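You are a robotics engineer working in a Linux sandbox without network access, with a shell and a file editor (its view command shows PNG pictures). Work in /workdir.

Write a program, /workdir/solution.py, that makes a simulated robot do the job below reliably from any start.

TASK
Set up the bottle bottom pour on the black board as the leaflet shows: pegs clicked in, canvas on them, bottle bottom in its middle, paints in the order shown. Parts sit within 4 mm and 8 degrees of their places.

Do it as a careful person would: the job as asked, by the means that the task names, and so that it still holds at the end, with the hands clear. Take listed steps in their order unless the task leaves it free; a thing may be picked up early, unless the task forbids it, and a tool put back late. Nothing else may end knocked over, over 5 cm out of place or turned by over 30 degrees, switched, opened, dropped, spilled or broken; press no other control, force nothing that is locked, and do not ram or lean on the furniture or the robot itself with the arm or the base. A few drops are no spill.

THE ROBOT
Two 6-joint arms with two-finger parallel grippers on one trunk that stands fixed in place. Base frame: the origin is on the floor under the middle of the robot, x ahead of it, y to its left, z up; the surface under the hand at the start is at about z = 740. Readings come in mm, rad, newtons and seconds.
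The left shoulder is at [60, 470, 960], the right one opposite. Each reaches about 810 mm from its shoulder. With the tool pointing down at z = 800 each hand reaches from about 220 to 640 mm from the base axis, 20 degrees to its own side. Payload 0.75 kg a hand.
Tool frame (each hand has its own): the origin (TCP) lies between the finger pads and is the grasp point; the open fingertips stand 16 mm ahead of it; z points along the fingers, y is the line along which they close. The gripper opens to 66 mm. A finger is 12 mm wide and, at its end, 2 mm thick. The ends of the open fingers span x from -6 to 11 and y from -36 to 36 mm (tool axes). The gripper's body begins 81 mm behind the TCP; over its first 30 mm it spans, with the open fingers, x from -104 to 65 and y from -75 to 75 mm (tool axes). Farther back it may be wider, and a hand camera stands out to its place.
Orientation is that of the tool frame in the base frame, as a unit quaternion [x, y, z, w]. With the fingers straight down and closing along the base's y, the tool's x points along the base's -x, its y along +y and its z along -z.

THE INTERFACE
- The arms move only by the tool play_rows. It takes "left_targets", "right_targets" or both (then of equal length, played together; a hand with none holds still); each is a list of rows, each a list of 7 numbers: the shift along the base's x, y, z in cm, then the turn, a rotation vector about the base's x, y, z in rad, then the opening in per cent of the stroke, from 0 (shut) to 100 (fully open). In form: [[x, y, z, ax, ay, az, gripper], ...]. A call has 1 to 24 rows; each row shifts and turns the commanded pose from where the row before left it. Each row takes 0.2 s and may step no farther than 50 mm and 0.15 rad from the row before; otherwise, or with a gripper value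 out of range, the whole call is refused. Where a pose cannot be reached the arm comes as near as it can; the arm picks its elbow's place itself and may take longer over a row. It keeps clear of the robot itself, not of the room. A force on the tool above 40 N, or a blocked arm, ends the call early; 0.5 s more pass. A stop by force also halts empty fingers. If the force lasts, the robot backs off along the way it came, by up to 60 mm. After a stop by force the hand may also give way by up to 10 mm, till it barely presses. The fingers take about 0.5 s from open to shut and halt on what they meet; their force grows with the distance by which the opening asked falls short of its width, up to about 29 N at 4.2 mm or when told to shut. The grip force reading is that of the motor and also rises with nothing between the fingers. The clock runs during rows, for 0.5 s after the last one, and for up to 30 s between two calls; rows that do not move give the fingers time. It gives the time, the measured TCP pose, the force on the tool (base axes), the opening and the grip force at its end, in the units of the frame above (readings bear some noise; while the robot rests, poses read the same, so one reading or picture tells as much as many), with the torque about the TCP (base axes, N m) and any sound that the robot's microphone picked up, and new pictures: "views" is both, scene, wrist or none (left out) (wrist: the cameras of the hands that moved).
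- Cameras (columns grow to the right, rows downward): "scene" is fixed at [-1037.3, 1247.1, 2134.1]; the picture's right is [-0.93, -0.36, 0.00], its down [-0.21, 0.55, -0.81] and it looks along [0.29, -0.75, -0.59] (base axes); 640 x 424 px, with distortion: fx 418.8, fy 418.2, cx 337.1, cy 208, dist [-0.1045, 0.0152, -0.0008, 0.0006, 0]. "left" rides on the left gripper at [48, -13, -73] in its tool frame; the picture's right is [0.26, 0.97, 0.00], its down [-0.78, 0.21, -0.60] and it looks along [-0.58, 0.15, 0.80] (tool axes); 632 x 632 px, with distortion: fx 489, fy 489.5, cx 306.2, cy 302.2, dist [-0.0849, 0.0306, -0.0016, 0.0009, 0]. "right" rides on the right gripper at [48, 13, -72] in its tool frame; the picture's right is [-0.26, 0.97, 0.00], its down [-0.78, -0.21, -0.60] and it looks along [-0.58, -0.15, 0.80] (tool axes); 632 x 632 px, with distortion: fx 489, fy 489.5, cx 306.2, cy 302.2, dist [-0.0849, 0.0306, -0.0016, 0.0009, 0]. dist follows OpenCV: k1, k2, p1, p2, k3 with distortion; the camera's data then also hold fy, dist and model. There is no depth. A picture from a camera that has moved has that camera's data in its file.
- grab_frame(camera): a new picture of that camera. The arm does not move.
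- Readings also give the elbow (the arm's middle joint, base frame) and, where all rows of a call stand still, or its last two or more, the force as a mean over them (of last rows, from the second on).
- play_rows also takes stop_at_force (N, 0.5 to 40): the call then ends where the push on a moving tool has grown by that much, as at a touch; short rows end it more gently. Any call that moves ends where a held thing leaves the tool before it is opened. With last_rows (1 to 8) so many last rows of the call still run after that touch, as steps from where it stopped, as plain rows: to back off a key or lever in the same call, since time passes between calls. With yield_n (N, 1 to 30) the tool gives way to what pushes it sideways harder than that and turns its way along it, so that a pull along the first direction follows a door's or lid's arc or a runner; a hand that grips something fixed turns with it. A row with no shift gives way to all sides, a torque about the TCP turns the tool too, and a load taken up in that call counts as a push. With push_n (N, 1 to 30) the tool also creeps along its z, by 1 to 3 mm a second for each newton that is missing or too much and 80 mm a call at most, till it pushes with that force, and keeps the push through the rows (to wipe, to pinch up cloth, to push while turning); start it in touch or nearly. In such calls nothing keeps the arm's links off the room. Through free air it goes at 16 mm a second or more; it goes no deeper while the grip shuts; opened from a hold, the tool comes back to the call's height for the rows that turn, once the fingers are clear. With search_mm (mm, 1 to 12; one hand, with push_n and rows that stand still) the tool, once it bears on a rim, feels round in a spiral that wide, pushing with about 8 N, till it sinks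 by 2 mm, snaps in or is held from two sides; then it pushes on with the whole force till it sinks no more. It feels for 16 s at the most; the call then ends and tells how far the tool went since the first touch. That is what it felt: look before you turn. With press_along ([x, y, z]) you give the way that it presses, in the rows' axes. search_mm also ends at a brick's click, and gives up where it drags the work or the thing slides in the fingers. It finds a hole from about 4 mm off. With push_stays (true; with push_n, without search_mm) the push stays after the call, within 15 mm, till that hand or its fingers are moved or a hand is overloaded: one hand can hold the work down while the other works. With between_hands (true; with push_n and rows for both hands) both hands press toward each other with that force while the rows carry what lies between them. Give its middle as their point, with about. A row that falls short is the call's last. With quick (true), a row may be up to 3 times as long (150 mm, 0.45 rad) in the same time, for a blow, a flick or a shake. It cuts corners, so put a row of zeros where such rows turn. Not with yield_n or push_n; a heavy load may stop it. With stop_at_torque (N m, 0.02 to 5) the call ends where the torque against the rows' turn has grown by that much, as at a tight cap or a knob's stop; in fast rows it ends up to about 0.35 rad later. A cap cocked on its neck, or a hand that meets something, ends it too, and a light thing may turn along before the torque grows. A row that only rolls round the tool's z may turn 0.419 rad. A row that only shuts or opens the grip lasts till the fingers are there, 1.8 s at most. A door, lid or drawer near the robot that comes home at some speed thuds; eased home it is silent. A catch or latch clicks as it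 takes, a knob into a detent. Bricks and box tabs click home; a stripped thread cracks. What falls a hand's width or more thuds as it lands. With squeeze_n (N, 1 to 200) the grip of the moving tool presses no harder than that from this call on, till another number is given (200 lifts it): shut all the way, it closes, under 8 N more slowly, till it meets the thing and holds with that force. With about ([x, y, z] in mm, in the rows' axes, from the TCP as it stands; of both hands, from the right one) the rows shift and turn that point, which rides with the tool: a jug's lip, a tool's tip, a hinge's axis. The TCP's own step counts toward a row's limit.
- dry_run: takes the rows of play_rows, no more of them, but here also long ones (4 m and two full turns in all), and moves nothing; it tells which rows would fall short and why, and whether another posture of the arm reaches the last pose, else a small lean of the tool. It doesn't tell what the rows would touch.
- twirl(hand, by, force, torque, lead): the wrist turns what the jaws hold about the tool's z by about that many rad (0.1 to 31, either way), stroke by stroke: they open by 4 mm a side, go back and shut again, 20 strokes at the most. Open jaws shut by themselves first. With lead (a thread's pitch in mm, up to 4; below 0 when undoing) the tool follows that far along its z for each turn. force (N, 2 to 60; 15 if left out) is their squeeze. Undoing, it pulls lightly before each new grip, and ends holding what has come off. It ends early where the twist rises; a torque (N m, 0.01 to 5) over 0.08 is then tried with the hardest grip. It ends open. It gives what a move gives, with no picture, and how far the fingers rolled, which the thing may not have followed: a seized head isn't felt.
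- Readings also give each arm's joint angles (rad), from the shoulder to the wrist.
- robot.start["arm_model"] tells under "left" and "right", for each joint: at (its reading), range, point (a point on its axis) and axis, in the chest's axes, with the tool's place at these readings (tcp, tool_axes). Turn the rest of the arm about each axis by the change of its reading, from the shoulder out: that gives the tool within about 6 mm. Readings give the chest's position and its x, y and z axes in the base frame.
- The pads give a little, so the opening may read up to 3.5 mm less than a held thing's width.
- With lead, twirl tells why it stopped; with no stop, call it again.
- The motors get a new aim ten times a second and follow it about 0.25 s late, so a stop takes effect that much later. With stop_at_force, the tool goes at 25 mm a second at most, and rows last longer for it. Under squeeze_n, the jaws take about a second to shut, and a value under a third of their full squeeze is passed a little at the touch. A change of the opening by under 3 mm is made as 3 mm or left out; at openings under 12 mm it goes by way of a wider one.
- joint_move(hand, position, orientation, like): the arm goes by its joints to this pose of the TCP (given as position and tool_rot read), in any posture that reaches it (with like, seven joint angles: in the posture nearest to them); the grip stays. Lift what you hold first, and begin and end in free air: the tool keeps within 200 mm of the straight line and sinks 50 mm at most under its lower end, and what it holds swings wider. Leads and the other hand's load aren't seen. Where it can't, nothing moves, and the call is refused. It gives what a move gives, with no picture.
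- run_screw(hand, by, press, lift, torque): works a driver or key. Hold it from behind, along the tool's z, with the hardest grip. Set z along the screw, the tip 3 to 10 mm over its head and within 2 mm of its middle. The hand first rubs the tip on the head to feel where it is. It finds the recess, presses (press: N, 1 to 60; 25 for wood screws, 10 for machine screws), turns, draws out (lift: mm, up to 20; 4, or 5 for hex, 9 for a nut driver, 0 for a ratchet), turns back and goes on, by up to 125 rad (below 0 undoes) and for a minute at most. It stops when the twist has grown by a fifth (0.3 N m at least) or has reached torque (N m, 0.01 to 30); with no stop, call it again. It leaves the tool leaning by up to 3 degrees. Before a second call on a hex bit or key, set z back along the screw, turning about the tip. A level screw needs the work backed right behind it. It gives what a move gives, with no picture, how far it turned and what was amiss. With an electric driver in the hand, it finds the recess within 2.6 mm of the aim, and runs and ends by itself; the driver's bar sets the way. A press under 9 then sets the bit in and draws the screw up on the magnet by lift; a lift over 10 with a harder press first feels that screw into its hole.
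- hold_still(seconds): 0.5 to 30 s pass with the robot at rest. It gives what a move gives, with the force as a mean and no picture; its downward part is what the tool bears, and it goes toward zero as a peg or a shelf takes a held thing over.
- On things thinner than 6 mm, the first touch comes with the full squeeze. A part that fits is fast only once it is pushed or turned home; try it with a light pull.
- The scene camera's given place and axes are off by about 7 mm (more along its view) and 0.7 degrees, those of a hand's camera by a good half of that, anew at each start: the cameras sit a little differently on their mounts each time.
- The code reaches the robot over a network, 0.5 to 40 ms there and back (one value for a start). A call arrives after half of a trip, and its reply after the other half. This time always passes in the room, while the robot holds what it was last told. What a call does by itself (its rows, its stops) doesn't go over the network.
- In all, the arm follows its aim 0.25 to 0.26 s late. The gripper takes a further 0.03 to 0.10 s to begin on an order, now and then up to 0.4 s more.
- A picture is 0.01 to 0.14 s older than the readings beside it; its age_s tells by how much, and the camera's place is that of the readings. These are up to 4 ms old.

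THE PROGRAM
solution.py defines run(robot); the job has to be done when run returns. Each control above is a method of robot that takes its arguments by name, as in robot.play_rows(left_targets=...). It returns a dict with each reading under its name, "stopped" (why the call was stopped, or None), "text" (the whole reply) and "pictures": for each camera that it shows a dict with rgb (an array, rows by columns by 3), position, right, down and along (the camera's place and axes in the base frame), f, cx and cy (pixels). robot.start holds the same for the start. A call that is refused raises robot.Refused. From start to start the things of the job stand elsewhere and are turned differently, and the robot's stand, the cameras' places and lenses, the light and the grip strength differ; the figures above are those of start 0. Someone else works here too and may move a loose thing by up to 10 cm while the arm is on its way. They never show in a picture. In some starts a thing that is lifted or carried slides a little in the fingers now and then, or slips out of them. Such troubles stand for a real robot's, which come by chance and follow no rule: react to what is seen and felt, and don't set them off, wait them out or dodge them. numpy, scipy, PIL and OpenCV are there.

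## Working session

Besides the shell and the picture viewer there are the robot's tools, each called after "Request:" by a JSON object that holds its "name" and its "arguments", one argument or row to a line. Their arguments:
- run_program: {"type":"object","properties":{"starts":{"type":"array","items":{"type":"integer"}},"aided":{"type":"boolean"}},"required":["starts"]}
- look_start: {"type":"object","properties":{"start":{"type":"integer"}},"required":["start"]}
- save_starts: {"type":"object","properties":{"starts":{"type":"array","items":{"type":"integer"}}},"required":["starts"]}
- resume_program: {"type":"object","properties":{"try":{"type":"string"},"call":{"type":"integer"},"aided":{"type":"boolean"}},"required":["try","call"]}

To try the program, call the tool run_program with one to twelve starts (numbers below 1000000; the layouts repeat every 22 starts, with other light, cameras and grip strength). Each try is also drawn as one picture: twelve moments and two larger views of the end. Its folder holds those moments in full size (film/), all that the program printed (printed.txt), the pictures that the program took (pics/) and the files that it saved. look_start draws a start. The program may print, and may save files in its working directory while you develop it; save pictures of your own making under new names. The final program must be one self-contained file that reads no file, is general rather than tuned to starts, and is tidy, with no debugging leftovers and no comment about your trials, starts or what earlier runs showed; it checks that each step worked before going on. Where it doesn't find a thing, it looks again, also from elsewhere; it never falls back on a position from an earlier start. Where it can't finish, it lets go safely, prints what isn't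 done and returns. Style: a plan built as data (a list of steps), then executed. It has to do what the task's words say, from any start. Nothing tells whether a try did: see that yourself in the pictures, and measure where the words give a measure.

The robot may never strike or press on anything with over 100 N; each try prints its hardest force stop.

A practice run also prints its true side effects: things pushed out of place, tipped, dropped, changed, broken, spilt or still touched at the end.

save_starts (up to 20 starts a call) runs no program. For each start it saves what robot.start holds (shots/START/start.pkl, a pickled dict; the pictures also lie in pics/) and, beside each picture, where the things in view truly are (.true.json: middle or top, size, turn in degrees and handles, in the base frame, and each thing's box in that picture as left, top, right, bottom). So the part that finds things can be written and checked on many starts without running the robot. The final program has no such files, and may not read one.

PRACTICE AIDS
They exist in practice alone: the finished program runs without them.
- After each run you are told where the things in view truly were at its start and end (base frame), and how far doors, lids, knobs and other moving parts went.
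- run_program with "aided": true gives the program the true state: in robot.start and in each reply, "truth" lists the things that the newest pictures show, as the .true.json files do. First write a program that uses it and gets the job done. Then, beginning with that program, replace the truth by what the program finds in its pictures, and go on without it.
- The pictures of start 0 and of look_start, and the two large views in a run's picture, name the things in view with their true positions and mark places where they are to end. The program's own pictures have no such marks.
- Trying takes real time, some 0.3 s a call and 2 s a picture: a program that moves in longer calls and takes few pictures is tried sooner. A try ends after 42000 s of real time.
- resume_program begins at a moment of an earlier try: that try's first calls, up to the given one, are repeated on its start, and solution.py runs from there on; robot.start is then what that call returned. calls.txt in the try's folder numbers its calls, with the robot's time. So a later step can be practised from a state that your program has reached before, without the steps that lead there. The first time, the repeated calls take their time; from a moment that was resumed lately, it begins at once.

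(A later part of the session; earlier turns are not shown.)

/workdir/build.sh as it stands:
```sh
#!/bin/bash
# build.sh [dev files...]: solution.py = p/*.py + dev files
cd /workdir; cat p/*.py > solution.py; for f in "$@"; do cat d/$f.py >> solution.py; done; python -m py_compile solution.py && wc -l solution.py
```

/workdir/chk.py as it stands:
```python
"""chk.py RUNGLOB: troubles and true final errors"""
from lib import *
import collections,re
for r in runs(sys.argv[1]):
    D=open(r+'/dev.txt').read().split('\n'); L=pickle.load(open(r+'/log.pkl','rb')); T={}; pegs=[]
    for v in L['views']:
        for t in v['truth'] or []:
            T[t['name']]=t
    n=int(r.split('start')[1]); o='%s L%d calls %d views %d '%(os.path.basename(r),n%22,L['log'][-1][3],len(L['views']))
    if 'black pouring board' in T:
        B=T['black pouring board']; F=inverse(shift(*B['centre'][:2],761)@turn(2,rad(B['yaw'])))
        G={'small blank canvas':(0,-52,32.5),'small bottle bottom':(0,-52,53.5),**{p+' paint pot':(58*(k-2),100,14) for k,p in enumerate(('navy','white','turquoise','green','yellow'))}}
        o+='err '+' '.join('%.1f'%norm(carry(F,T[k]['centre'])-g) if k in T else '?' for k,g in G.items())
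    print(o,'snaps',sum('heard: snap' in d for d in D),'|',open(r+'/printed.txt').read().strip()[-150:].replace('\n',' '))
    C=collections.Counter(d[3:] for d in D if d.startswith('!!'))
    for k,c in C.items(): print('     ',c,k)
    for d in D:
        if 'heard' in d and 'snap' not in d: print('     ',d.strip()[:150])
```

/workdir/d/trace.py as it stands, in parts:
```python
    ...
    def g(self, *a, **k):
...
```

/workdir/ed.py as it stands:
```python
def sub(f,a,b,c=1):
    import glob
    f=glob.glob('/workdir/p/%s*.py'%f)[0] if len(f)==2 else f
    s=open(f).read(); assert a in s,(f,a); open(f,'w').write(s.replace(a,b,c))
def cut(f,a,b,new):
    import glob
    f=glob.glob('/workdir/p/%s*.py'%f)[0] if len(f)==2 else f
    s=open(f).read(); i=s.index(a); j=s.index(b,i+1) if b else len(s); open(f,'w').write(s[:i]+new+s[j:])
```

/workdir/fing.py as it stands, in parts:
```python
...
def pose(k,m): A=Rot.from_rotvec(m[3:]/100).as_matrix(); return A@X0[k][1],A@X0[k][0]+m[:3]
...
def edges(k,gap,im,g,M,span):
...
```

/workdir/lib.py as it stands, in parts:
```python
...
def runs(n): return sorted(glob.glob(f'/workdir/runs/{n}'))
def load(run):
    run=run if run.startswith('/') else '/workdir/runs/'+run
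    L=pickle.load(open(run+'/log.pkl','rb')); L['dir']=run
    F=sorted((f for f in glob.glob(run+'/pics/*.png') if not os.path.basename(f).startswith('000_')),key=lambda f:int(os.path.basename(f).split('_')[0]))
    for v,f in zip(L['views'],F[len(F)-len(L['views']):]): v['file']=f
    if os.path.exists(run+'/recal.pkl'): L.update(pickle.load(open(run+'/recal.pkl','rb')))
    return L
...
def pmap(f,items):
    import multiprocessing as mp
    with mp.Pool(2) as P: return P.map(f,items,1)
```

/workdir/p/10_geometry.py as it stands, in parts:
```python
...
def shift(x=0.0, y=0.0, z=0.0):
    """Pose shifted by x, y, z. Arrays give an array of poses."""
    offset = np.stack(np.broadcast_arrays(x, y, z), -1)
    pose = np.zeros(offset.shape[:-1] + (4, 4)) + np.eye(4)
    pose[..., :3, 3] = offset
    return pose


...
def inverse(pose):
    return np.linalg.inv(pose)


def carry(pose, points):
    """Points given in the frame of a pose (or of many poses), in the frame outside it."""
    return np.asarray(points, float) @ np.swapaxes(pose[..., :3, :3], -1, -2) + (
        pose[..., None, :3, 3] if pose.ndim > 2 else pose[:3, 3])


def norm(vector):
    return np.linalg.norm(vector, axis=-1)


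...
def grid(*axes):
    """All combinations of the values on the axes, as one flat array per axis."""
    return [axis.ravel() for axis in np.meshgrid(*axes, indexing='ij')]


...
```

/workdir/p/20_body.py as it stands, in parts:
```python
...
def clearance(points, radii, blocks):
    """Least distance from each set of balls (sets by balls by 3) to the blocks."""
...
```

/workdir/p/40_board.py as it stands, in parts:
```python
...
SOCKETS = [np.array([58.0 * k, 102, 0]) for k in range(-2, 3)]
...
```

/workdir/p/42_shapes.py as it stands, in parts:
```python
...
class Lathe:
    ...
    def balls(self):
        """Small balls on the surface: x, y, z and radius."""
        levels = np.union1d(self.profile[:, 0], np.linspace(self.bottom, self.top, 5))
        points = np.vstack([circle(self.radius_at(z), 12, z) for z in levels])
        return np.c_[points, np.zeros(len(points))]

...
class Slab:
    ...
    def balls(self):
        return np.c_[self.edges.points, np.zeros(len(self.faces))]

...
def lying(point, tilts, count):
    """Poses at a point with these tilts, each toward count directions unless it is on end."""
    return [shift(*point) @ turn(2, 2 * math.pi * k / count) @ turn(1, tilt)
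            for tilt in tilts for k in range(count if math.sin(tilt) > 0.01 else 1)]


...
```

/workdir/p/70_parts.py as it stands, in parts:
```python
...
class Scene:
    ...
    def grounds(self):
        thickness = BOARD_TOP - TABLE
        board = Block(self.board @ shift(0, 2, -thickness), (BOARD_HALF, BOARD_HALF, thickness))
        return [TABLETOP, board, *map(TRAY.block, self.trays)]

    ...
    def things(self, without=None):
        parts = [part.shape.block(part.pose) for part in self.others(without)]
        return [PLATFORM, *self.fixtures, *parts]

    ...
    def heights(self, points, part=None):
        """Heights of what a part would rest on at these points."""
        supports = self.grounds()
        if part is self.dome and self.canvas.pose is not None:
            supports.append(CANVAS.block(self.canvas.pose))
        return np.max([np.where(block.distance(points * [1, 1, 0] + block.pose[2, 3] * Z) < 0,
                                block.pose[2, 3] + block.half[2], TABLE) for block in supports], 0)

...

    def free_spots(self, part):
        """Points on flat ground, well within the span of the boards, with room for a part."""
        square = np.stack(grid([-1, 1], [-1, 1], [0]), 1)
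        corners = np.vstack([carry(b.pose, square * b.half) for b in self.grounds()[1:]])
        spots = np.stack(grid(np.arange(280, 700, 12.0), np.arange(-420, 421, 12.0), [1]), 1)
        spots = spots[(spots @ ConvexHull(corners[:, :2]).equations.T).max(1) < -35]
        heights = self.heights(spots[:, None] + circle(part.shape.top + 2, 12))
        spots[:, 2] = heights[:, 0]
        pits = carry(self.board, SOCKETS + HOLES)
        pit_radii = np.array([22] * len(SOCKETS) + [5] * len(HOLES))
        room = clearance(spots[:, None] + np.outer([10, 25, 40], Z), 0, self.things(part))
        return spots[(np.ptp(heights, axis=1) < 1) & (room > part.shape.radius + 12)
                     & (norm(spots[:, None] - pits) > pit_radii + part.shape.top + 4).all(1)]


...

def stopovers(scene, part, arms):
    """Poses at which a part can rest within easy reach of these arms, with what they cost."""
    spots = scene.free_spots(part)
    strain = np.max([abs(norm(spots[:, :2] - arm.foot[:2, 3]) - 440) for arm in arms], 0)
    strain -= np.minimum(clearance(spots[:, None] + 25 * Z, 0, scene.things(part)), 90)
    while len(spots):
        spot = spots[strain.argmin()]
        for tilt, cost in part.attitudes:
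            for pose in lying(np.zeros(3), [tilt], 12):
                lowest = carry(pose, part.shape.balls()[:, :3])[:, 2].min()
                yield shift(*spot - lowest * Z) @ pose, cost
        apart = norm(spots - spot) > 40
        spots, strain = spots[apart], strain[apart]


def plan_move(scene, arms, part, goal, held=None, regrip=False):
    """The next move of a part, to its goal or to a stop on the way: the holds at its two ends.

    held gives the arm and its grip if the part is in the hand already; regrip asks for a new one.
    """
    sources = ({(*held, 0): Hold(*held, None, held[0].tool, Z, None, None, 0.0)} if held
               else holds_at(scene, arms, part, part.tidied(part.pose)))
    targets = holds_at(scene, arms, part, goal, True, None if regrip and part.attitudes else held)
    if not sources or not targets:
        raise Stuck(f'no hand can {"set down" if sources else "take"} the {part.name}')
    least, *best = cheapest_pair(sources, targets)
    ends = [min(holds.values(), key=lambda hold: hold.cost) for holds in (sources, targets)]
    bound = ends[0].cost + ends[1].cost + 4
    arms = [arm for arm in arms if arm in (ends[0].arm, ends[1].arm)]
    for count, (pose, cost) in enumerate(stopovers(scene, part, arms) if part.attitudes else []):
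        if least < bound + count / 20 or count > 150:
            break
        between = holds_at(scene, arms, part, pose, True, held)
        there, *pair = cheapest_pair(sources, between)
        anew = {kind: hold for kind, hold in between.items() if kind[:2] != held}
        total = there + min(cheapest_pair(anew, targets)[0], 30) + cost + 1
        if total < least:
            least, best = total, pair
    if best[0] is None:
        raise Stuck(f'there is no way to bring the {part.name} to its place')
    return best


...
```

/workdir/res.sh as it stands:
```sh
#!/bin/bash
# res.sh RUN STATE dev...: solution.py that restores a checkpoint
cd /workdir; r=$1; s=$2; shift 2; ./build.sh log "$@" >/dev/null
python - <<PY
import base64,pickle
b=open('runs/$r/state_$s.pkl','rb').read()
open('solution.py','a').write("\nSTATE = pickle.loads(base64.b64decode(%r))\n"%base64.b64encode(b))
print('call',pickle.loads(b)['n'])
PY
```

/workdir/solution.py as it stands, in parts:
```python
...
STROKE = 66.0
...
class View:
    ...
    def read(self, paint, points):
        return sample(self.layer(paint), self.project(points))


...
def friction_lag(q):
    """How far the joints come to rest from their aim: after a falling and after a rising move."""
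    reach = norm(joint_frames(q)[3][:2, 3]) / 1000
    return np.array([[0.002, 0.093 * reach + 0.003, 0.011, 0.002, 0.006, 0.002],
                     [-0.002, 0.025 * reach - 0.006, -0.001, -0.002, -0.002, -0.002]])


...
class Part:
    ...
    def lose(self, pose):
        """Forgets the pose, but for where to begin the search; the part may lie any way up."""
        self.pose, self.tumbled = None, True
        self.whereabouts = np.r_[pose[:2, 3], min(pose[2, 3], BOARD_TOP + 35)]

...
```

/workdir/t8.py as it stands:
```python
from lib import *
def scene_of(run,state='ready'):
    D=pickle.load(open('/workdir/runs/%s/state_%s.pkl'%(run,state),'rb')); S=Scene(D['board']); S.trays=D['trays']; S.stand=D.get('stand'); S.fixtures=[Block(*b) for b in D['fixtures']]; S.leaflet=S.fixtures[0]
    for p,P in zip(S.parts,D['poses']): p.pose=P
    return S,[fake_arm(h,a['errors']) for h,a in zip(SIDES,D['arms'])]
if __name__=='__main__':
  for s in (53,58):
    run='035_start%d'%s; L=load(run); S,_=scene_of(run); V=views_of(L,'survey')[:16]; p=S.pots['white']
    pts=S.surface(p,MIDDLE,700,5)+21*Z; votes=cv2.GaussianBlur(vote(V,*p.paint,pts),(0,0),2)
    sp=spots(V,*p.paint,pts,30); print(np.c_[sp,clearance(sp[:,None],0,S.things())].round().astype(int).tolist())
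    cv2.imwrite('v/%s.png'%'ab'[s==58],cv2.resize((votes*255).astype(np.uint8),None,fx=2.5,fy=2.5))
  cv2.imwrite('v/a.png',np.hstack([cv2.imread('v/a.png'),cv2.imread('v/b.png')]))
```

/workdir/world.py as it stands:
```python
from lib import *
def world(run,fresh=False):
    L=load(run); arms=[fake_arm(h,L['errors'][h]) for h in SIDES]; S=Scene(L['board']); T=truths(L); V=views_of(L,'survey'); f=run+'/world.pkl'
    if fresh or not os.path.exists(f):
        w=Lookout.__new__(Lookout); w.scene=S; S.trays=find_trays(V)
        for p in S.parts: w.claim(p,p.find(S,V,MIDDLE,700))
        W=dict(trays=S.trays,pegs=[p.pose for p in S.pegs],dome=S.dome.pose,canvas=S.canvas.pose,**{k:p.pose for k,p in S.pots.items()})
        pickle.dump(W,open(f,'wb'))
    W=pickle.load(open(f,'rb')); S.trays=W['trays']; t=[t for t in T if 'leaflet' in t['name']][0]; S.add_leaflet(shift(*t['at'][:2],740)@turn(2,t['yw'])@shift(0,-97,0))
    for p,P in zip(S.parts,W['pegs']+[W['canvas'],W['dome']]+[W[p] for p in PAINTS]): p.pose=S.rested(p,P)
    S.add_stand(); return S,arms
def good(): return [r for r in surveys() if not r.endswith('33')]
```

```bash
cd /workdir && cat t3.py; cat > t25.py <<'E'
from t8 import *
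def one(r):
    r=os.path.basename(r); out=[]
    for st,paint,k in (('bottle_bottom','navy',0),('navy_paint','white',1)):
        if not os.path.exists('runs/%s/state_%s.pkl'%(r,st)): continue
        S,A=scene_of(r,st); p=S.pots[paint]; g=S.board@shift(*SOCKETS[k]+13.5*Z)
        if p.pose is None: continue
        t=time.time(); a,b=plan_move(S,A,p,g)
        if norm(b.pose[:3,3]-g[:3,3])<1: out.append('%s direct'%paint); continue
        p.pose=b.pose; c,d=plan_move(S,A,p,g)
        out.append('%s %s/%s %.1f %.1f %.1f %.1f%s %.0fs'%(paint,b.pose[:3,3].round().astype(int),(carry(inverse(S.board),b.pose[:3,3])[:2]).round().astype(int),a.cost,b.cost,c.cost,d.cost,'' if norm(d.pose[:3,3]-g[:3,3])<1 else ' MORE',time.time()-t))
    return r[4:]+' '+' | '.join(out)
R=[r for r in runs('03[568]_*') if os.path.exists(r+'/state_bottle_bottom.pkl')]
seen={}
for r in R: seen[int(r.split('start')[1])%22]=r
print('\n'.join(pmap(one,list(seen.values()))))
E
OMP_NUM_THREADS=1 python t25.py
```

```text
from world import *
def one(run):
    S,arms=world(run); o=run[-2:]+' '; t0=time.time()
    goals=[S.board@shift(*h)@shift(z=6.5) for h in HOLES]+[S.board@shift(*SQUARE_MIDDLE)@shift(z=32.5),S.board@shift(*SQUARE_MIDDLE)@shift(z=53.5)]+[S.board@shift(*s)@shift(z=13) for s in SOCKETS]
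    order=S.pegs+[S.canvas,S.dome]+[S.pots[p] for p in('navy','white','turquoise','green','yellow')]
    for p,g in zip(order,goals):
        o+='|'+p.name[0]
        for k in range(4):
            try: a,b=plan_move(S,arms,p,g)
            except Trouble as e: o+=' '+str(e)[:16]; break
            o+=' %s%d:%.0f,%.0f'%(a.arm.hand[0].upper(),p.grips.index(a.grips),a.cost,b.cost); p.pose=b.pose
            if norm(b.pose[:3,3]-g[:3,3])<1: break
        p.pose=g
    return o+' %.0fs'%(time.time()-t0)
for o in pmap(one,good()): print(o)
start71 navy direct | white direct
start72 navy [400 -84 787]/[ 112 -111] 0.8 0.5 0.1 0.1 8s | white [400 -84 787]/[ 113 -110] 0.0 0.0 0.1 0.1 10s
start73 navy [ 364 -108  787]/[ 116 -110] 0.3 0.4 0.1 0.1 8s | white [ 364 -108  787]/[ 116 -111] 0.0 0.0 0.1 0.2 11s
start74 navy [376 -72 787]/[ 121 -119] 1.0 0.6 0.0 0.0 10s | white [376 -72 787]/[ 121 -119] 0.0 0.0 0.1 0.1 12s
start75 navy [340 108 782]/[-113 -104] 0.2 0.9 0.2 0.6 7s | white [340 108 787]/[-113 -105] 0.7 0.5 0.1 0.1 9s
start76 navy [ 328 -120  787]/[ 121 -108] 0.0 0.0 0.1 0.1 12s | white direct
start77 navy [304 -48 787]/[ 116 -107] 0.4 0.4 0.0 0.0 11s | white [304 -48 787]/[ 116 -107] 0.0 0.0 0.0 0.0 14s
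start78 navy [340 120 787]/[-117 -108] 0.1 0.1 0.0 0.0 11s | white direct
start57 navy direct | white direct
start80 navy [340 -84 787]/[ 120 -116] 0.0 0.0 0.0 0.0 11s | white [340 -84 787]/[ 120 -116] 0.3 0.4 0.0 0.1 9s
start59 navy [400  72 787]/[-117 -113] 0.1 0.1 0.4 0.6 11s | white direct
start82 navy direct | white direct
start61 navy direct | white direct
start62 navy [412 108 787]/[-121 -113] 0.1 0.5 0.3 0.5 9s | white [412 108 787]/[-121 -112] 0.1 0.5 0.5 2.6 9s
start63 navy direct | white [ 496 -420  769]/[320  49] 0.2 0.3 0.3 0.7 4s
start65 navy [328  72 782]/[-121 -117] 0.2 0.2 0.2 0.6 5s | white direct
start66 navy direct | white direct
start67 navy [ 436 -108  787]/[ 115 -105] 0.0 0.0 0.4 0.4 9s | white [ 436 -108  787]/[ 116 -105] 0.0 0.0 0.5 1.7 10s
start68 navy direct | white direct
start69 navy [340  48 782]/[-119 -106] 0.2 0.2 0.5 0.3 4s | white direct
start70 navy [340 108 782]/[-115 -119] 0.2 0.9 0.2 0.6 8s | white direct
```

```bash
cd /workdir && python - <<'E'
from ed import *
cut('70','    def free_spots(self, part):','        heights = self.heights(spots[:, None]','''    def inset(self, points):
        """How far points lie within the span of the boards, and so from the table's edges."""
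        square = np.stack(grid([-1, 1], [-1, 1], [0]), 1)
        corners = np.vstack([carry(b.pose, square * b.half) for b in self.grounds()[1:]])
        return -(np.insert(points[:, :2], 2, 1, 1) @ ConvexHull(corners[:, :2]).equations.T).max(1)

    def free_spots(self, part):
        """Points on flat ground, well within the span of the boards, with room for a part."""
        spots = np.stack(grid(np.arange(280, 700, 12.0), np.arange(-420, 421, 12.0), [1]), 1)
        spots = spots[self.inset(spots) > 35]
''')
cut('70','def stopovers(','def plan_move(','''def stopovers(scene, part, arms):
    """Poses at which a part can rest within easy reach of these arms, with what they cost.

    Close to the table's edge a part that topples could roll off, so such places cost more.
    """
    spots = scene.free_spots(part)
    risk = np.clip(120 - scene.inset(spots), 0, None) / 40
    strain = np.max([abs(norm(spots[:, :2] - arm.foot[:2, 3]) - 440) for arm in arms], 0)
    strain += 100 * risk - np.minimum(clearance(spots[:, None] + 25 * Z, 0, scene.things(part)), 90)
    while np.isfinite(strain).any():
        k = strain.argmin()
        for tilt, cost in part.attitudes:
            for pose in lying(np.zeros(3), [tilt], 12):
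                lowest = carry(pose, part.shape.balls()[:, :3])[:, 2].min()
                yield shift(*spots[k] - lowest * Z) @ pose, cost + risk[k]
        strain[norm(spots - spots[k]) < 40] = math.inf


''')
E
OMP_NUM_THREADS=1 python t25.py
```

```text
start71 navy direct | white direct
start72 navy [460 -84 787]/[118 -51] 0.8 0.5 0.4 0.4 9s | white [472 -84 787]/[119 -39] 0.0 0.0 0.5 0.4 9s
start73 navy [ 448 -108  787]/[118 -27] 0.2 0.5 0.7 0.4 7s | white [ 448 -108  787]/[119 -27] 0.0 0.0 0.7 0.4 10s
start74 navy [460 -72 787]/[122 -35] 1.0 0.6 0.2 0.1 8s | white [460 -72 787]/[121 -35] 0.0 0.0 0.2 0.1 11s
start75 navy [376 108 782]/[-112  -68] 0.2 2.7 0.2 0.6 25s | white direct
start76 navy [412 108 787]/[-113  -41] 0.1 0.4 0.0 0.0 11s | white direct
start77 navy [388 -48 787]/[115 -23] 0.2 0.5 0.0 0.0 9s | white [388 -48 787]/[115 -23] 0.0 0.0 0.0 0.1 10s
start78 navy [ 424 -108  787]/[111 -24] 0.0 0.0 0.8 0.4 11s | white direct
start57 navy direct | white direct
start80 navy [412 -84 787]/[120 -44] 0.0 0.0 0.1 0.1 10s | white [412 -84 787]/[119 -44] 0.2 0.5 0.1 0.1 8s
start59 navy [448  72 787]/[-120  -65] 0.1 0.2 0.4 0.6 9s | white direct
start82 navy direct | white direct
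start61 navy direct | white direct
start62 navy [496 108 787]/[-120  -29] 0.5 1.3 0.3 0.5 8s | white [496 108 787]/[-119  -29] 0.5 1.3 0.5 2.6 8s
start63 navy direct | white [ 484 -396  769]/[296  37] 0.2 0.2 0.4 0.8 4s
start65 navy [400  60 782]/[-112  -44] 0.4 1.9 0.2 0.6 12s | white direct
start66 navy direct | white direct
start67 navy [ 520 -108  787]/[119 -21] 0.0 0.0 2.1 0.6 7s | white [ 520 -108  787]/[119 -21] 0.0 0.0 2.4 1.9 8s
start68 navy direct | white direct
start69 navy [412  48 782]/[-117  -34] 0.4 1.0 0.3 0.4 7s | white direct
start70 navy [412 108 782]/[-119  -47] 2.0 3.8 0.4 0.4 26s | white direct
```

```bash
cd /workdir && sed -n '876,886p' runs/038_start74/calls.txt; cat > d/lost.py <<'E'

_restore = restore
def restore(w, S):
    _restore(w, S); w.arms[0].robot.n = LOST['call']
    for a in w.arms: a.aim = a.q.copy() - (friction_lag(a.q)).mean(0); a.opening = min(a.gap, STROKE)
    w.parked = set()
    [p for p in w.scene.parts if p.name == LOST['name']][0].lose(shift(*LOST['at']))
E
./res.sh 038_start74 navy_paint trace full lost; echo "LOST = dict(call=881, name='white paint', at=(376,-72,800))" >> solution.py
```

```text
876 1269.9 s play_rows
877 1270.0 s grab_frame
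878 1271.5 s play_rows
879 1273.2 s joint_move
880 1274.8 s joint_move
881 1275.9 s play_rows
882 1276.1 s grab_frame
883 1277.8 s play_rows
884 1279.7 s joint_move
885 1280.8 s play_rows
886 1281.0 s grab_frame
call 814
```

```bash
cd /workdir && head -3 runs/038_start74/calls.txt; python - <<'E'
from lib import *
L=load('038_start74')
for name,k,r,n,tag in L['log']:
    if 874<n<886: print(n,name,r.get('time'),r.get('left_position'),r.get('left_finger_gap'),r.get('stopped'))
E
```

```text
1 1.4 s joint_move
2 2.7 s joint_move
3 3.6 s play_rows
875 play_rows 1256.2 [365.8, -82.7, 821.9] 55.9 None
876 play_rows 1257.5 [365.8, -83.7, 822.5] 55.9 None
877 grab_frame None None None None
878 play_rows 1259.9 [365.7, -84.2, 822.8] 45.1 None
879 play_rows 1263.6 [365.8, -85.0, 871.7] 16.3 stopped in row 9 (left hand): the held thing left the tool; the commanded pose is now the measured one
880 play_rows 1265.1 [366.3, -84.9, 871.9] 55.9 None
881 play_rows 1266.6 [365.5, -85.0, 871.7] 65.9 None
882 joint_move 1268.8 [385.2, 0.5, 928.6] 65.9 None
883 play_rows 1269.9 [384.8, 2.0, 928.5] 65.9 None
884 grab_frame None None None None
885 play_rows 1271.5 [384.8, 2.3, 928.8] 65.9 None
```

```bash
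cd /workdir && grep -c REFUSED runs/038_start74/dev.txt; grep REFUSED runs/038_start74/dev.txt | cut -c1-260 | head -8; sed -n '873p' runs/038_start74/calls.txt; python - <<'E'
s=open('res.sh').read()
s=s.replace("print('call',pickle.loads(b)['n'])","n=pickle.loads(b)['n']; import re\nprint('call',n-sum(int(m)<=n for m in re.findall(r'#(\\d+) REFUSED',open('runs/$r/dev.txt').read())))")
open('res.sh','w').write(s)
E
./res.sh 038_start74 navy_paint trace full lost; echo "LOST = dict(call=873, name='white paint', at=(376,-72,800))" >> solution.py
```

```text
7
#272 REFUSED joint_move it found no way there; nothing moved
#358 REFUSED joint_move it found no way there; nothing moved
#449 REFUSED joint_move it found no way there; nothing moved
#538 REFUSED joint_move it found no way there; nothing moved
#541 REFUSED joint_move it found no way there; nothing moved
#550 REFUSED joint_move it found no way there; nothing moved
#553 REFUSED joint_move it found no way there; nothing moved
873 1265.1 s play_rows
call 807
```

Request:
{"name": "resume_program", "arguments": {
  "try": "038_start74",
  "call": 873,
  "aided": true
}}

```text
start 74: the program ran to its end; ended at 1637 s after 321 calls; force stops 0; side effects: none; picture: runs/041_start74/film.png
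truly, at the start (base frame, mm): black pouring board middle [498.0, 50.0, 750.0], turned -90.0 degrees; small blank canvas middle [539.0, 379.0, 787.0], turned -86.0 degrees; small bottle bottom middle [336.0, -211.0, 759.0], turned -93.0 degrees; navy paint pot middle [651.0, -402.0, 760.0], turned -20.0 degrees; white paint pot middle [499.0, -164.0, 775.0], turned -37.0 degrees; turquoise paint pot middle [579.0, -339.0, 775.0], turned -87.0 degrees; green paint pot middle [606.0, -198.0, 775.0], turned 138.0 degrees; yellow paint pot middle [499.0, -259.0, 775.0], turned -169.0 degrees; red peg middle [411.0, 365.0, 758.0], turned 68.0 degrees; red peg middle [418.0, 318.0, 758.0], turned 28.0 degrees; red peg middle [353.0, 239.0, 757.0], turned -97.0 degrees; red peg middle [579.0, 258.0, 750.0], turned -78.0 degrees; paint pot board middle [500.0, -257.0, 744.0], turned -86.0 degrees; canvas board middle [489.0, 376.0, 759.0], turned -86.0 degrees
truly, at the end (base frame, mm): black pouring board middle [498.0, 50.0, 750.0], turned -90.0 degrees; small blank canvas middle [449.0, 48.0, 793.0], turned -3.0 degrees; navy paint pot middle [599.0, 165.0, 775.0], turned 83.0 degrees; white paint pot middle [598.0, 108.0, 775.0], turned 80.0 degrees; turquoise paint pot middle [599.0, 51.0, 775.0], turned -93.0 degrees; yellow paint pot middle [599.0, -66.0, 775.0], turned -45.0 degrees; canvas board middle [489.0, 376.0, 759.0], turned -86.0 degrees; paint pot board middle [500.0, -257.0, 744.0], turned -86.0 degrees
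The pour is set up.
```

```bash
cd /workdir && sed -n '/checkpoint navy/,/checkpoint white/p' runs/041_start74/dev.txt | cut -c1-150 | head -50; python chk.py 041_start74
```

```text
== checkpoint navy paint call 873
  v1 located [373.3 -75.7 787.1] lean 0
 plan white paint left g47 tilt 30 cost 0.1 -> left g47 tilt 30 cost 0.1 GOAL
  v2 confirm  [-0.5 1.0 -0.1 | 1.0 -0.4 0.0] 21/24
  v3 confirm  [-0.2 0.4 -0.0 | 0.4 1.2 0.0] 37/37
  v4 confirm  [0.3 -0.4 -0.3 | -0.3 0.2 0.0] 36/37
  #904 shut gap 45.9
  v5 in hand [-0.1 -0.1 0.4 | -0.3 -1.0 0.2] 32/36 (slid 36/37) gap 45.9
  v6 in hand [0.1 -0.0 0.1 | -0.2 -1.0 0.1] 33/37 (slid 34/36) gap 45.9
  v7 in hand [0.0 -0.0 0.1 | 0.0 -0.4 -0.0] 33/37 (slid 33/37) gap 45.9
  v8 confirm  [0.4 -0.1 -0.4 | 0.4 -0.5 -0.0] 58/64
miss [0.6 0. ]
== checkpoint white paint call 927
041_start74 L8 calls 1194 views 63 err 3.6 3.2 1.4 0.0 1.4 2.0 1.0 snaps 0 | The pour is set up.
      1 the bottle bottom is not where it was thought to be
```

```bash
cd /workdir && sed -n '/checkpoint yellow/,$p' runs/041_start74/dev.txt | cut -c1-150 | head -40; grep -n -A14 'plan canvas' runs/038_start74/dev.txt | cut -c1-150; head -12 runs/041_start74/dev.txt; for r in 035 036 038; do python chk.py "${r}_start[4-8][0-24-8]" 2>/dev/null| grep err | cut -c1-80; done
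```

```text
== checkpoint yellow paint call 1094
  v42 confirm  [0.9 -1.9 -0.2 | 0.2 0.2 -1.8] 467/510
  v42 confirm FAIL [0.0 0.0 0.0 | 0.0 0.0 0.0] 0/181
!! the bottle bottom is not where it was thought to be
  v50 located [ 433.5 -115.4  765.9] lean 33
 plan bottle bottom right g57 tilt 3 cost 0.1 -> right g57 tilt 30 cost 1.7 GOAL
  v51 confirm  [0.4 0.5 0.0 | 1.4 -0.8 -0.4] 47/48
  v52 confirm  [0.2 -0.3 0.0 | -0.5 0.3 -0.1] 48/48
  v53 confirm  [-0.3 0.5 -0.0 | 0.2 0.8 0.5] 47/47
  #1147 shut gap 54.0
  v54 in hand [0.5 -0.2 0.2 | -0.7 -0.4 0.5] 48/48 (slid 47/47) gap 54.0
  v55 in hand [0.0 -0.1 0.0 | -0.4 -0.3 -0.3] 46/47 (slid 47/47) gap 54.0
  v56 in hand [-0.0 0.0 -0.0 | -0.2 -0.2 -0.1] 46/46 (slid 47/47) gap 54.0
  #1163 approach err [0.6 1.4 2.4 | 0.1 -0.2 0.1]
  v57 confirm  [1.8 1.1 -0.5 | 0.6 0.5 0.2] 93/94
  v59 confirm  [-0.2 -0.2 0.3 | 0.0 -0.1 -0.1] 481/523
  v59 confirm  [-0.0 -0.3 0.2 | -0.3 -0.6 -0.1] 177/182
  v59 confirm  [1.0 -0.9 0.1 | -0.4 -1.1 0.0] 189/211
  v59 confirm  [-0.5 0.4 -0.2 | 0.6 0.1 0.0] 114/127
  v59 confirm  [-0.7 -0.0 0.5 | -0.4 0.9 0.0] 215/228
  v59 confirm  [-0.0 -0.1 0.7 | 0.1 -0.4 0.0] 213/222
  v59 confirm  [0.2 -0.2 0.7 | 0.3 -0.4 -0.0] 195/199
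END 28.423149417
104: plan canvas left g17 tilt 68 cost 2.2 -> left g17 tilt 64 cost 2.6 GOAL
105-  v101 confirm  [0.1 0.2 -0.3 | -0.4 0.3 -0.0] 70/75
106-  v102 confirm  [0.3 0.2 0.1 | 0.1 0.2 -0.0] 61/70
107-  v103 confirm  [0.5 0.2 0.7 | 0.2 -0.3 -0.0] 53/65
108-  #532 shut gap 21.8
109-  v104 in hand [-3.1 0.3 5.3 | 0.2 -7.1 1.6] 34/47 (slid 38/42) gap 16.3
110-#538 REFUSED joint_move it found no way there; nothing moved
111-#541 REFUSED joint_move it found no way there; nothing moved
112-  v105 in hand [4.4 -0.5 -2.6 | 0.1 9.0 -1.9] 27/45 (slid 48/51) gap 16.3
113-  v105 board [-1.7 -0.1 0.0 | 0.0 0.0 0.1] 28/28
114-!! the canvas has slid in the fingers
115-  v106 in hand [0.1 -0.1 -0.1 | 0.0 0.1 -0.0] 48/51 (slid 40/40) gap 16.3
116: plan canvas held -> left g17 tilt 54 cost 3.3 GOAL
117-#550 REFUSED joint_move it found no way there; nothing moved
118-#553 REFUSED joint_move it found no way there; nothing moved
119-  v107 in hand [0.4 0.2 -0.3 | -0.3 0.0 -0.0] 45/51 (slid 47/51) gap 16.3
120-  #566 shut gap 16.6
121-  #581 approach err [1.7 0.0 3.2 | -0.2 -0.5 0.1]
122-  v108 lying [7.0 -1.4 -0.6 | -0.0 -0.2 0.3] 49/61
123-  #588 approach err [1.4 -1.6 3.7 | -0.0 -0.7 -0.2]
124-  v109 lying [3.7 -2.3 -0.6 | 0.1 -0.2 0.1] 54/63
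125-  #595 approach err [0.7 -1.5 4.1 | -0.2 -0.2 0.0]
126-  v110 lying [1.1 -1.3 -0.6 | -0.0 -0.2 -0.3] 51/61
127-  #602 approach err [1.1 -1.4 3.5 | -0.3 -0.6 -0.3]
128-  v111 lying [1.3 -1.6 -0.8 | -0.0 -0.0 -0.5] 54/64
129-  #609 approach err [1.2 -1.6 3.6 | -0.4 -0.5 0.1]
130-  v112 lying [1.7 -2.4 -0.7 | 0.0 -0.2 -0.3] 52/63
--
133: plan canvas left g17 tilt 64 cost 2.4 -> left g17 tilt 64 cost 2.2 GOAL
134-  v115 confirm  [-0.4 -0.4 0.3 | 0.3 0.7 0.0] 78/80
135-  v116 confirm  [-0.2 0.1 0.5 | 0.0 -0.1 -0.0] 75/81
136-  v117 confirm  [0.2 -0.3 -0.1 | 0.1 0.0 0.0] 70/82
137-  #643 shut gap 24.4
138-  v118 in hand [-0.0 0.6 0.3 | -0.6 0.0 -0.8] 59/62 (slid 59/62) gap 16.3
139-  v119 in hand [-0.1 0.2 0.6 | 0.0 -0.8 0.3] 60/62 (slid 58/62) gap 16.3
140-  #654 shut gap 16.6
141-  v120 lying [-4.3 -4.8 0.3 | 0.4 0.4 -1.8] 68/74
142-  v121 lying [-1.1 -0.9 -0.0 | 0.2 0.4 -1.6] 72/76
143-  v122 lying [-1.3 -0.5 -0.2 | -0.1 0.3 -1.3] 70/75
144-  v123 lying [-1.3 -2.6 -0.3 | -0.2 0.2 -1.1] 70/75
145-  v124 lying [-1.4 -1.9 -0.1 | -0.2 0.3 -0.9] 70/76
146-  v125 confirm  [1.8 0.2 -0.0 | -0.0 -0.0 -0.9] 259/260
147-miss [1.9 0. ]
miss [1. 0.]
== checkpoint peg 1 call 873
miss [1.1 0. ]
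== checkpoint peg 2 call 873
miss [1. 0.]
== checkpoint peg 3 call 873
miss [1.9 0. ]
== checkpoint peg 4 call 873
miss [1.9 0. ]
== checkpoint canvas call 873
miss [2.2 0. ]
== checkpoint bottle bottom call 873
035_start50 L6 calls 1047 views 192 err 1.1 1.1 0.9 0.7 0.9 0.3 1.5 snaps 4 | Th
035_start51 L7 calls 1119 views 202 err 1.2 2.1 1.2 0.6 0.5 0.5 1.1 snaps 4 | Th
035_start52 L8 calls 1146 views 213 err 1.5 1.1 0.0 1.0 1.0 2.2 2.2 snaps 4 | Th
035_start54 L10 calls 902 views 170 err 0.8 0.8 0.8 0.2 1.1 1.1 1.7 snaps 4 | Th
035_start55 L11 calls 988 views 185 err 0.5 0.5 2.1 1.0 0.7 0.3 1.2 snaps 4 | Th
035_start56 L12 calls 881 views 169 err 1.1 2.3 1.4 1.0 0.0 1.0 1.0 snaps 4 | Th
035_start57 L13 calls 908 views 167 err 1.5 1.1 1.0 1.0 1.0 1.0 1.4 snaps 4 | Th
035_start58 L14 calls 1422 views 280 err 2.8 1.4 1.8 516.0 219.7 286.2 313.4 sna
035_start60 L16 calls 1157 views 210 err 0.9 1.8 2.1 1.8 0.3 0.8 1.7 snaps 4 | T
036_start61 L17 calls 888 views 167 err 1.2 0.9 2.6 1.3 0.3 0.8 1.2 snaps 4 | Th
036_start62 L18 calls 955 views 183 err 1.6 2.4 0.3 1.3 1.0 1.0 0.2 snaps 4 | Th
036_start64 L20 calls 431 views 82 err 317.3 212.8 435.4 395.8 491.4 289.4 403.4
036_start65 L21 calls 809 views 149 err 0.5 1.6 1.2 1.2 1.2 0.6 2.0 snaps 4 | Th
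036_start66 L0 calls 912 views 167 err 1.0 0.5 1.6 0.2 1.6 1.3 0.7 snaps 4 | The
036_start67 L1 calls 941 views 175 err 1.6 1.6 0.6 0.6 1.1 1.8 2.1 snaps 4 | The
036_start68 L2 calls 987 views 180 err 0.5 1.2 1.0 0.5 1.1 1.2 0.4 snaps 4 | The
036_start70 L4 calls 1277 views 236 err 2.1 0.9 1.0 1.7 0.8 1.2 0.9 snaps 4 | Th
036_start75 L9 calls 955 views 177 err 1.6 1.4 1.2 1.3 0.3 0.8 1.2 snaps 4 | The
036_start80 L14 calls 978 views 185 err 0.5 1.2 2.1 0.2 2.0 0.3 0.3 snaps 4 | Th
038_start71 L5 calls 915 views 168 err 2.2 1.4 1.1 0.6 0.5 1.1 2.1 snaps 4 | The
038_start72 L6 calls 1030 views 194 err 1.1 1.1 0.6 0.8 0.9 0.3 1.5 snaps 4 | Th
038_start74 L8 calls 1581 views 310 err 2.1 2.1 0.0 305.2 389.5 190.2 216.9 snap
038_start76 L10 calls 1074 views 203 err 0.8 1.7 1.2 2.4 0.2 1.5 0.8 snaps 4 | T
038_start77 L11 calls 848 views 154 err 1.1 1.6 1.0 1.2 1.6 2.5 0.3 snaps 4 | Th
038_start78 L12 calls 899 views 167 err 2.3 2.3 0.0 0.0 2.0 1.4 1.0 snaps 4 | Th
038_start81 L15 calls 874 views 163 err 41.7 308.7 556.3 398.3 206.8 243.6 319.7
038_start82 L16 calls 1041 views 184 err 1.0 2.7 1.7 1.7 0.3 1.3 0.9 snaps 4 | T
```

```bash
cd /workdir && python - <<'E'
from lib import *
L=load('041_start74'); last={}
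for t in L['start'].get('truth') or []: print('start',t['name'],t['centre'],t.get('tilt'))
for k,v in enumerate(L['views']):
    for t in v['truth'] or []:
        if t['name'] in('small bottle bottom','small blank canvas') and last.get(t['name'])!=t['centre']:
            last[t['name']]=t['centre']; print(k,v['call'],v['hand'],t['name'],t['centre'],t['yaw'],t.get('tilt'))
E
grep -n heard runs/041_start74/dev.txt | cut -c1-200; sed -n '/checkpoint white/,/checkpoint yellow/p' runs/041_start74/dev.txt | grep -v 'in hand\|confirm'| cut -c1-150
```

```text
start black pouring board [498.0, 50.0, 750.0] 0
start small blank canvas [449.0, 48.0, 793.0] 0
start navy paint pot [599.0, 165.0, 775.0] 0
start turquoise paint pot [579.0, -339.0, 775.0] 0
start green paint pot [606.0, -198.0, 775.0] 0
start yellow paint pot [499.0, -259.0, 775.0] 0
start paint pot board [500.0, -257.0, 744.0] 0
start pouring leaflet [797.0, -42.0, 873.0] 0
0 882 right small blank canvas [449.0, 48.0, 793.0] -3.0 0
0 882 right small bottle bottom [434.0, -115.0, 766.0] 106.0 35
54 1149 right small bottle bottom [434.0, -118.0, 813.0] 105.0 35
55 1153 right small bottle bottom [447.0, 49.0, 840.0] -90.0 2
56 1155 right small bottle bottom [449.0, 49.0, 835.0] -90.0 1
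57 1170 right small bottle bottom [449.0, 51.0, 815.0] -90.0 0
== checkpoint white paint call 927
 plan turquoise paint right g47 tilt 10 cost 0.0 -> right g47 tilt 10 cost 0.0 [460. -72. 787.]
  #947 shut gap 44.8
 plan turquoise paint left g47 tilt 38 cost 0.4 -> left g47 tilt 38 cost 0.7 GOAL
  #990 shut gap 46.2
miss [1.1 0. ]
== checkpoint turquoise paint call 1013
 plan green paint right g47 tilt 43 cost 0.5 -> right g47 tilt 44 cost 1.0 GOAL
  #1032 shut gap 46.2
miss [1.6 0. ]
== checkpoint green paint call 1056
 plan yellow paint right g47 tilt 38 cost 0.4 -> right g47 tilt 38 cost 0.4 GOAL
  #1070 shut gap 45.9
  v40 board [0.1 -0.4 0.0 | 0.0 0.0 0.0] 18/26
miss [0.6 0. ]
== checkpoint yellow paint call 1094
```

```bash
cd /workdir && cat world.py | head -30; (OMP_NUM_THREADS=1 nohup python t3.py > t3.out 2>&1 &) ; ./build.sh log trace full
```

```text
from lib import *
def world(run,fresh=False):
    L=load(run); arms=[fake_arm(h,L['errors'][h]) for h in SIDES]; S=Scene(L['board']); T=truths(L); V=views_of(L,'survey'); f=run+'/world.pkl'
    if fresh or not os.path.exists(f):
        w=Lookout.__new__(Lookout); w.scene=S; S.trays=find_trays(V)
        for p in S.parts: w.claim(p,p.find(S,V,MIDDLE,700))
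        W=dict(trays=S.trays,pegs=[p.pose for p in S.pegs],dome=S.dome.pose,canvas=S.canvas.pose,**{k:p.pose for k,p in S.pots.items()})
        pickle.dump(W,open(f,'wb'))
    W=pickle.load(open(f,'rb')); S.trays=W['trays']; t=[t for t in T if 'leaflet' in t['name']][0]; S.add_leaflet(shift(*t['at'][:2],740)@turn(2,t['yw'])@shift(0,-97,0))
    for p,P in zip(S.parts,W['pegs']+[W['canvas'],W['dome']]+[W[p] for p in PAINTS]): p.pose=S.rested(p,P)
    S.add_stand(); return S,arms
def good(): return [r for r in surveys() if not r.endswith('33')]
2355 solution.py
```

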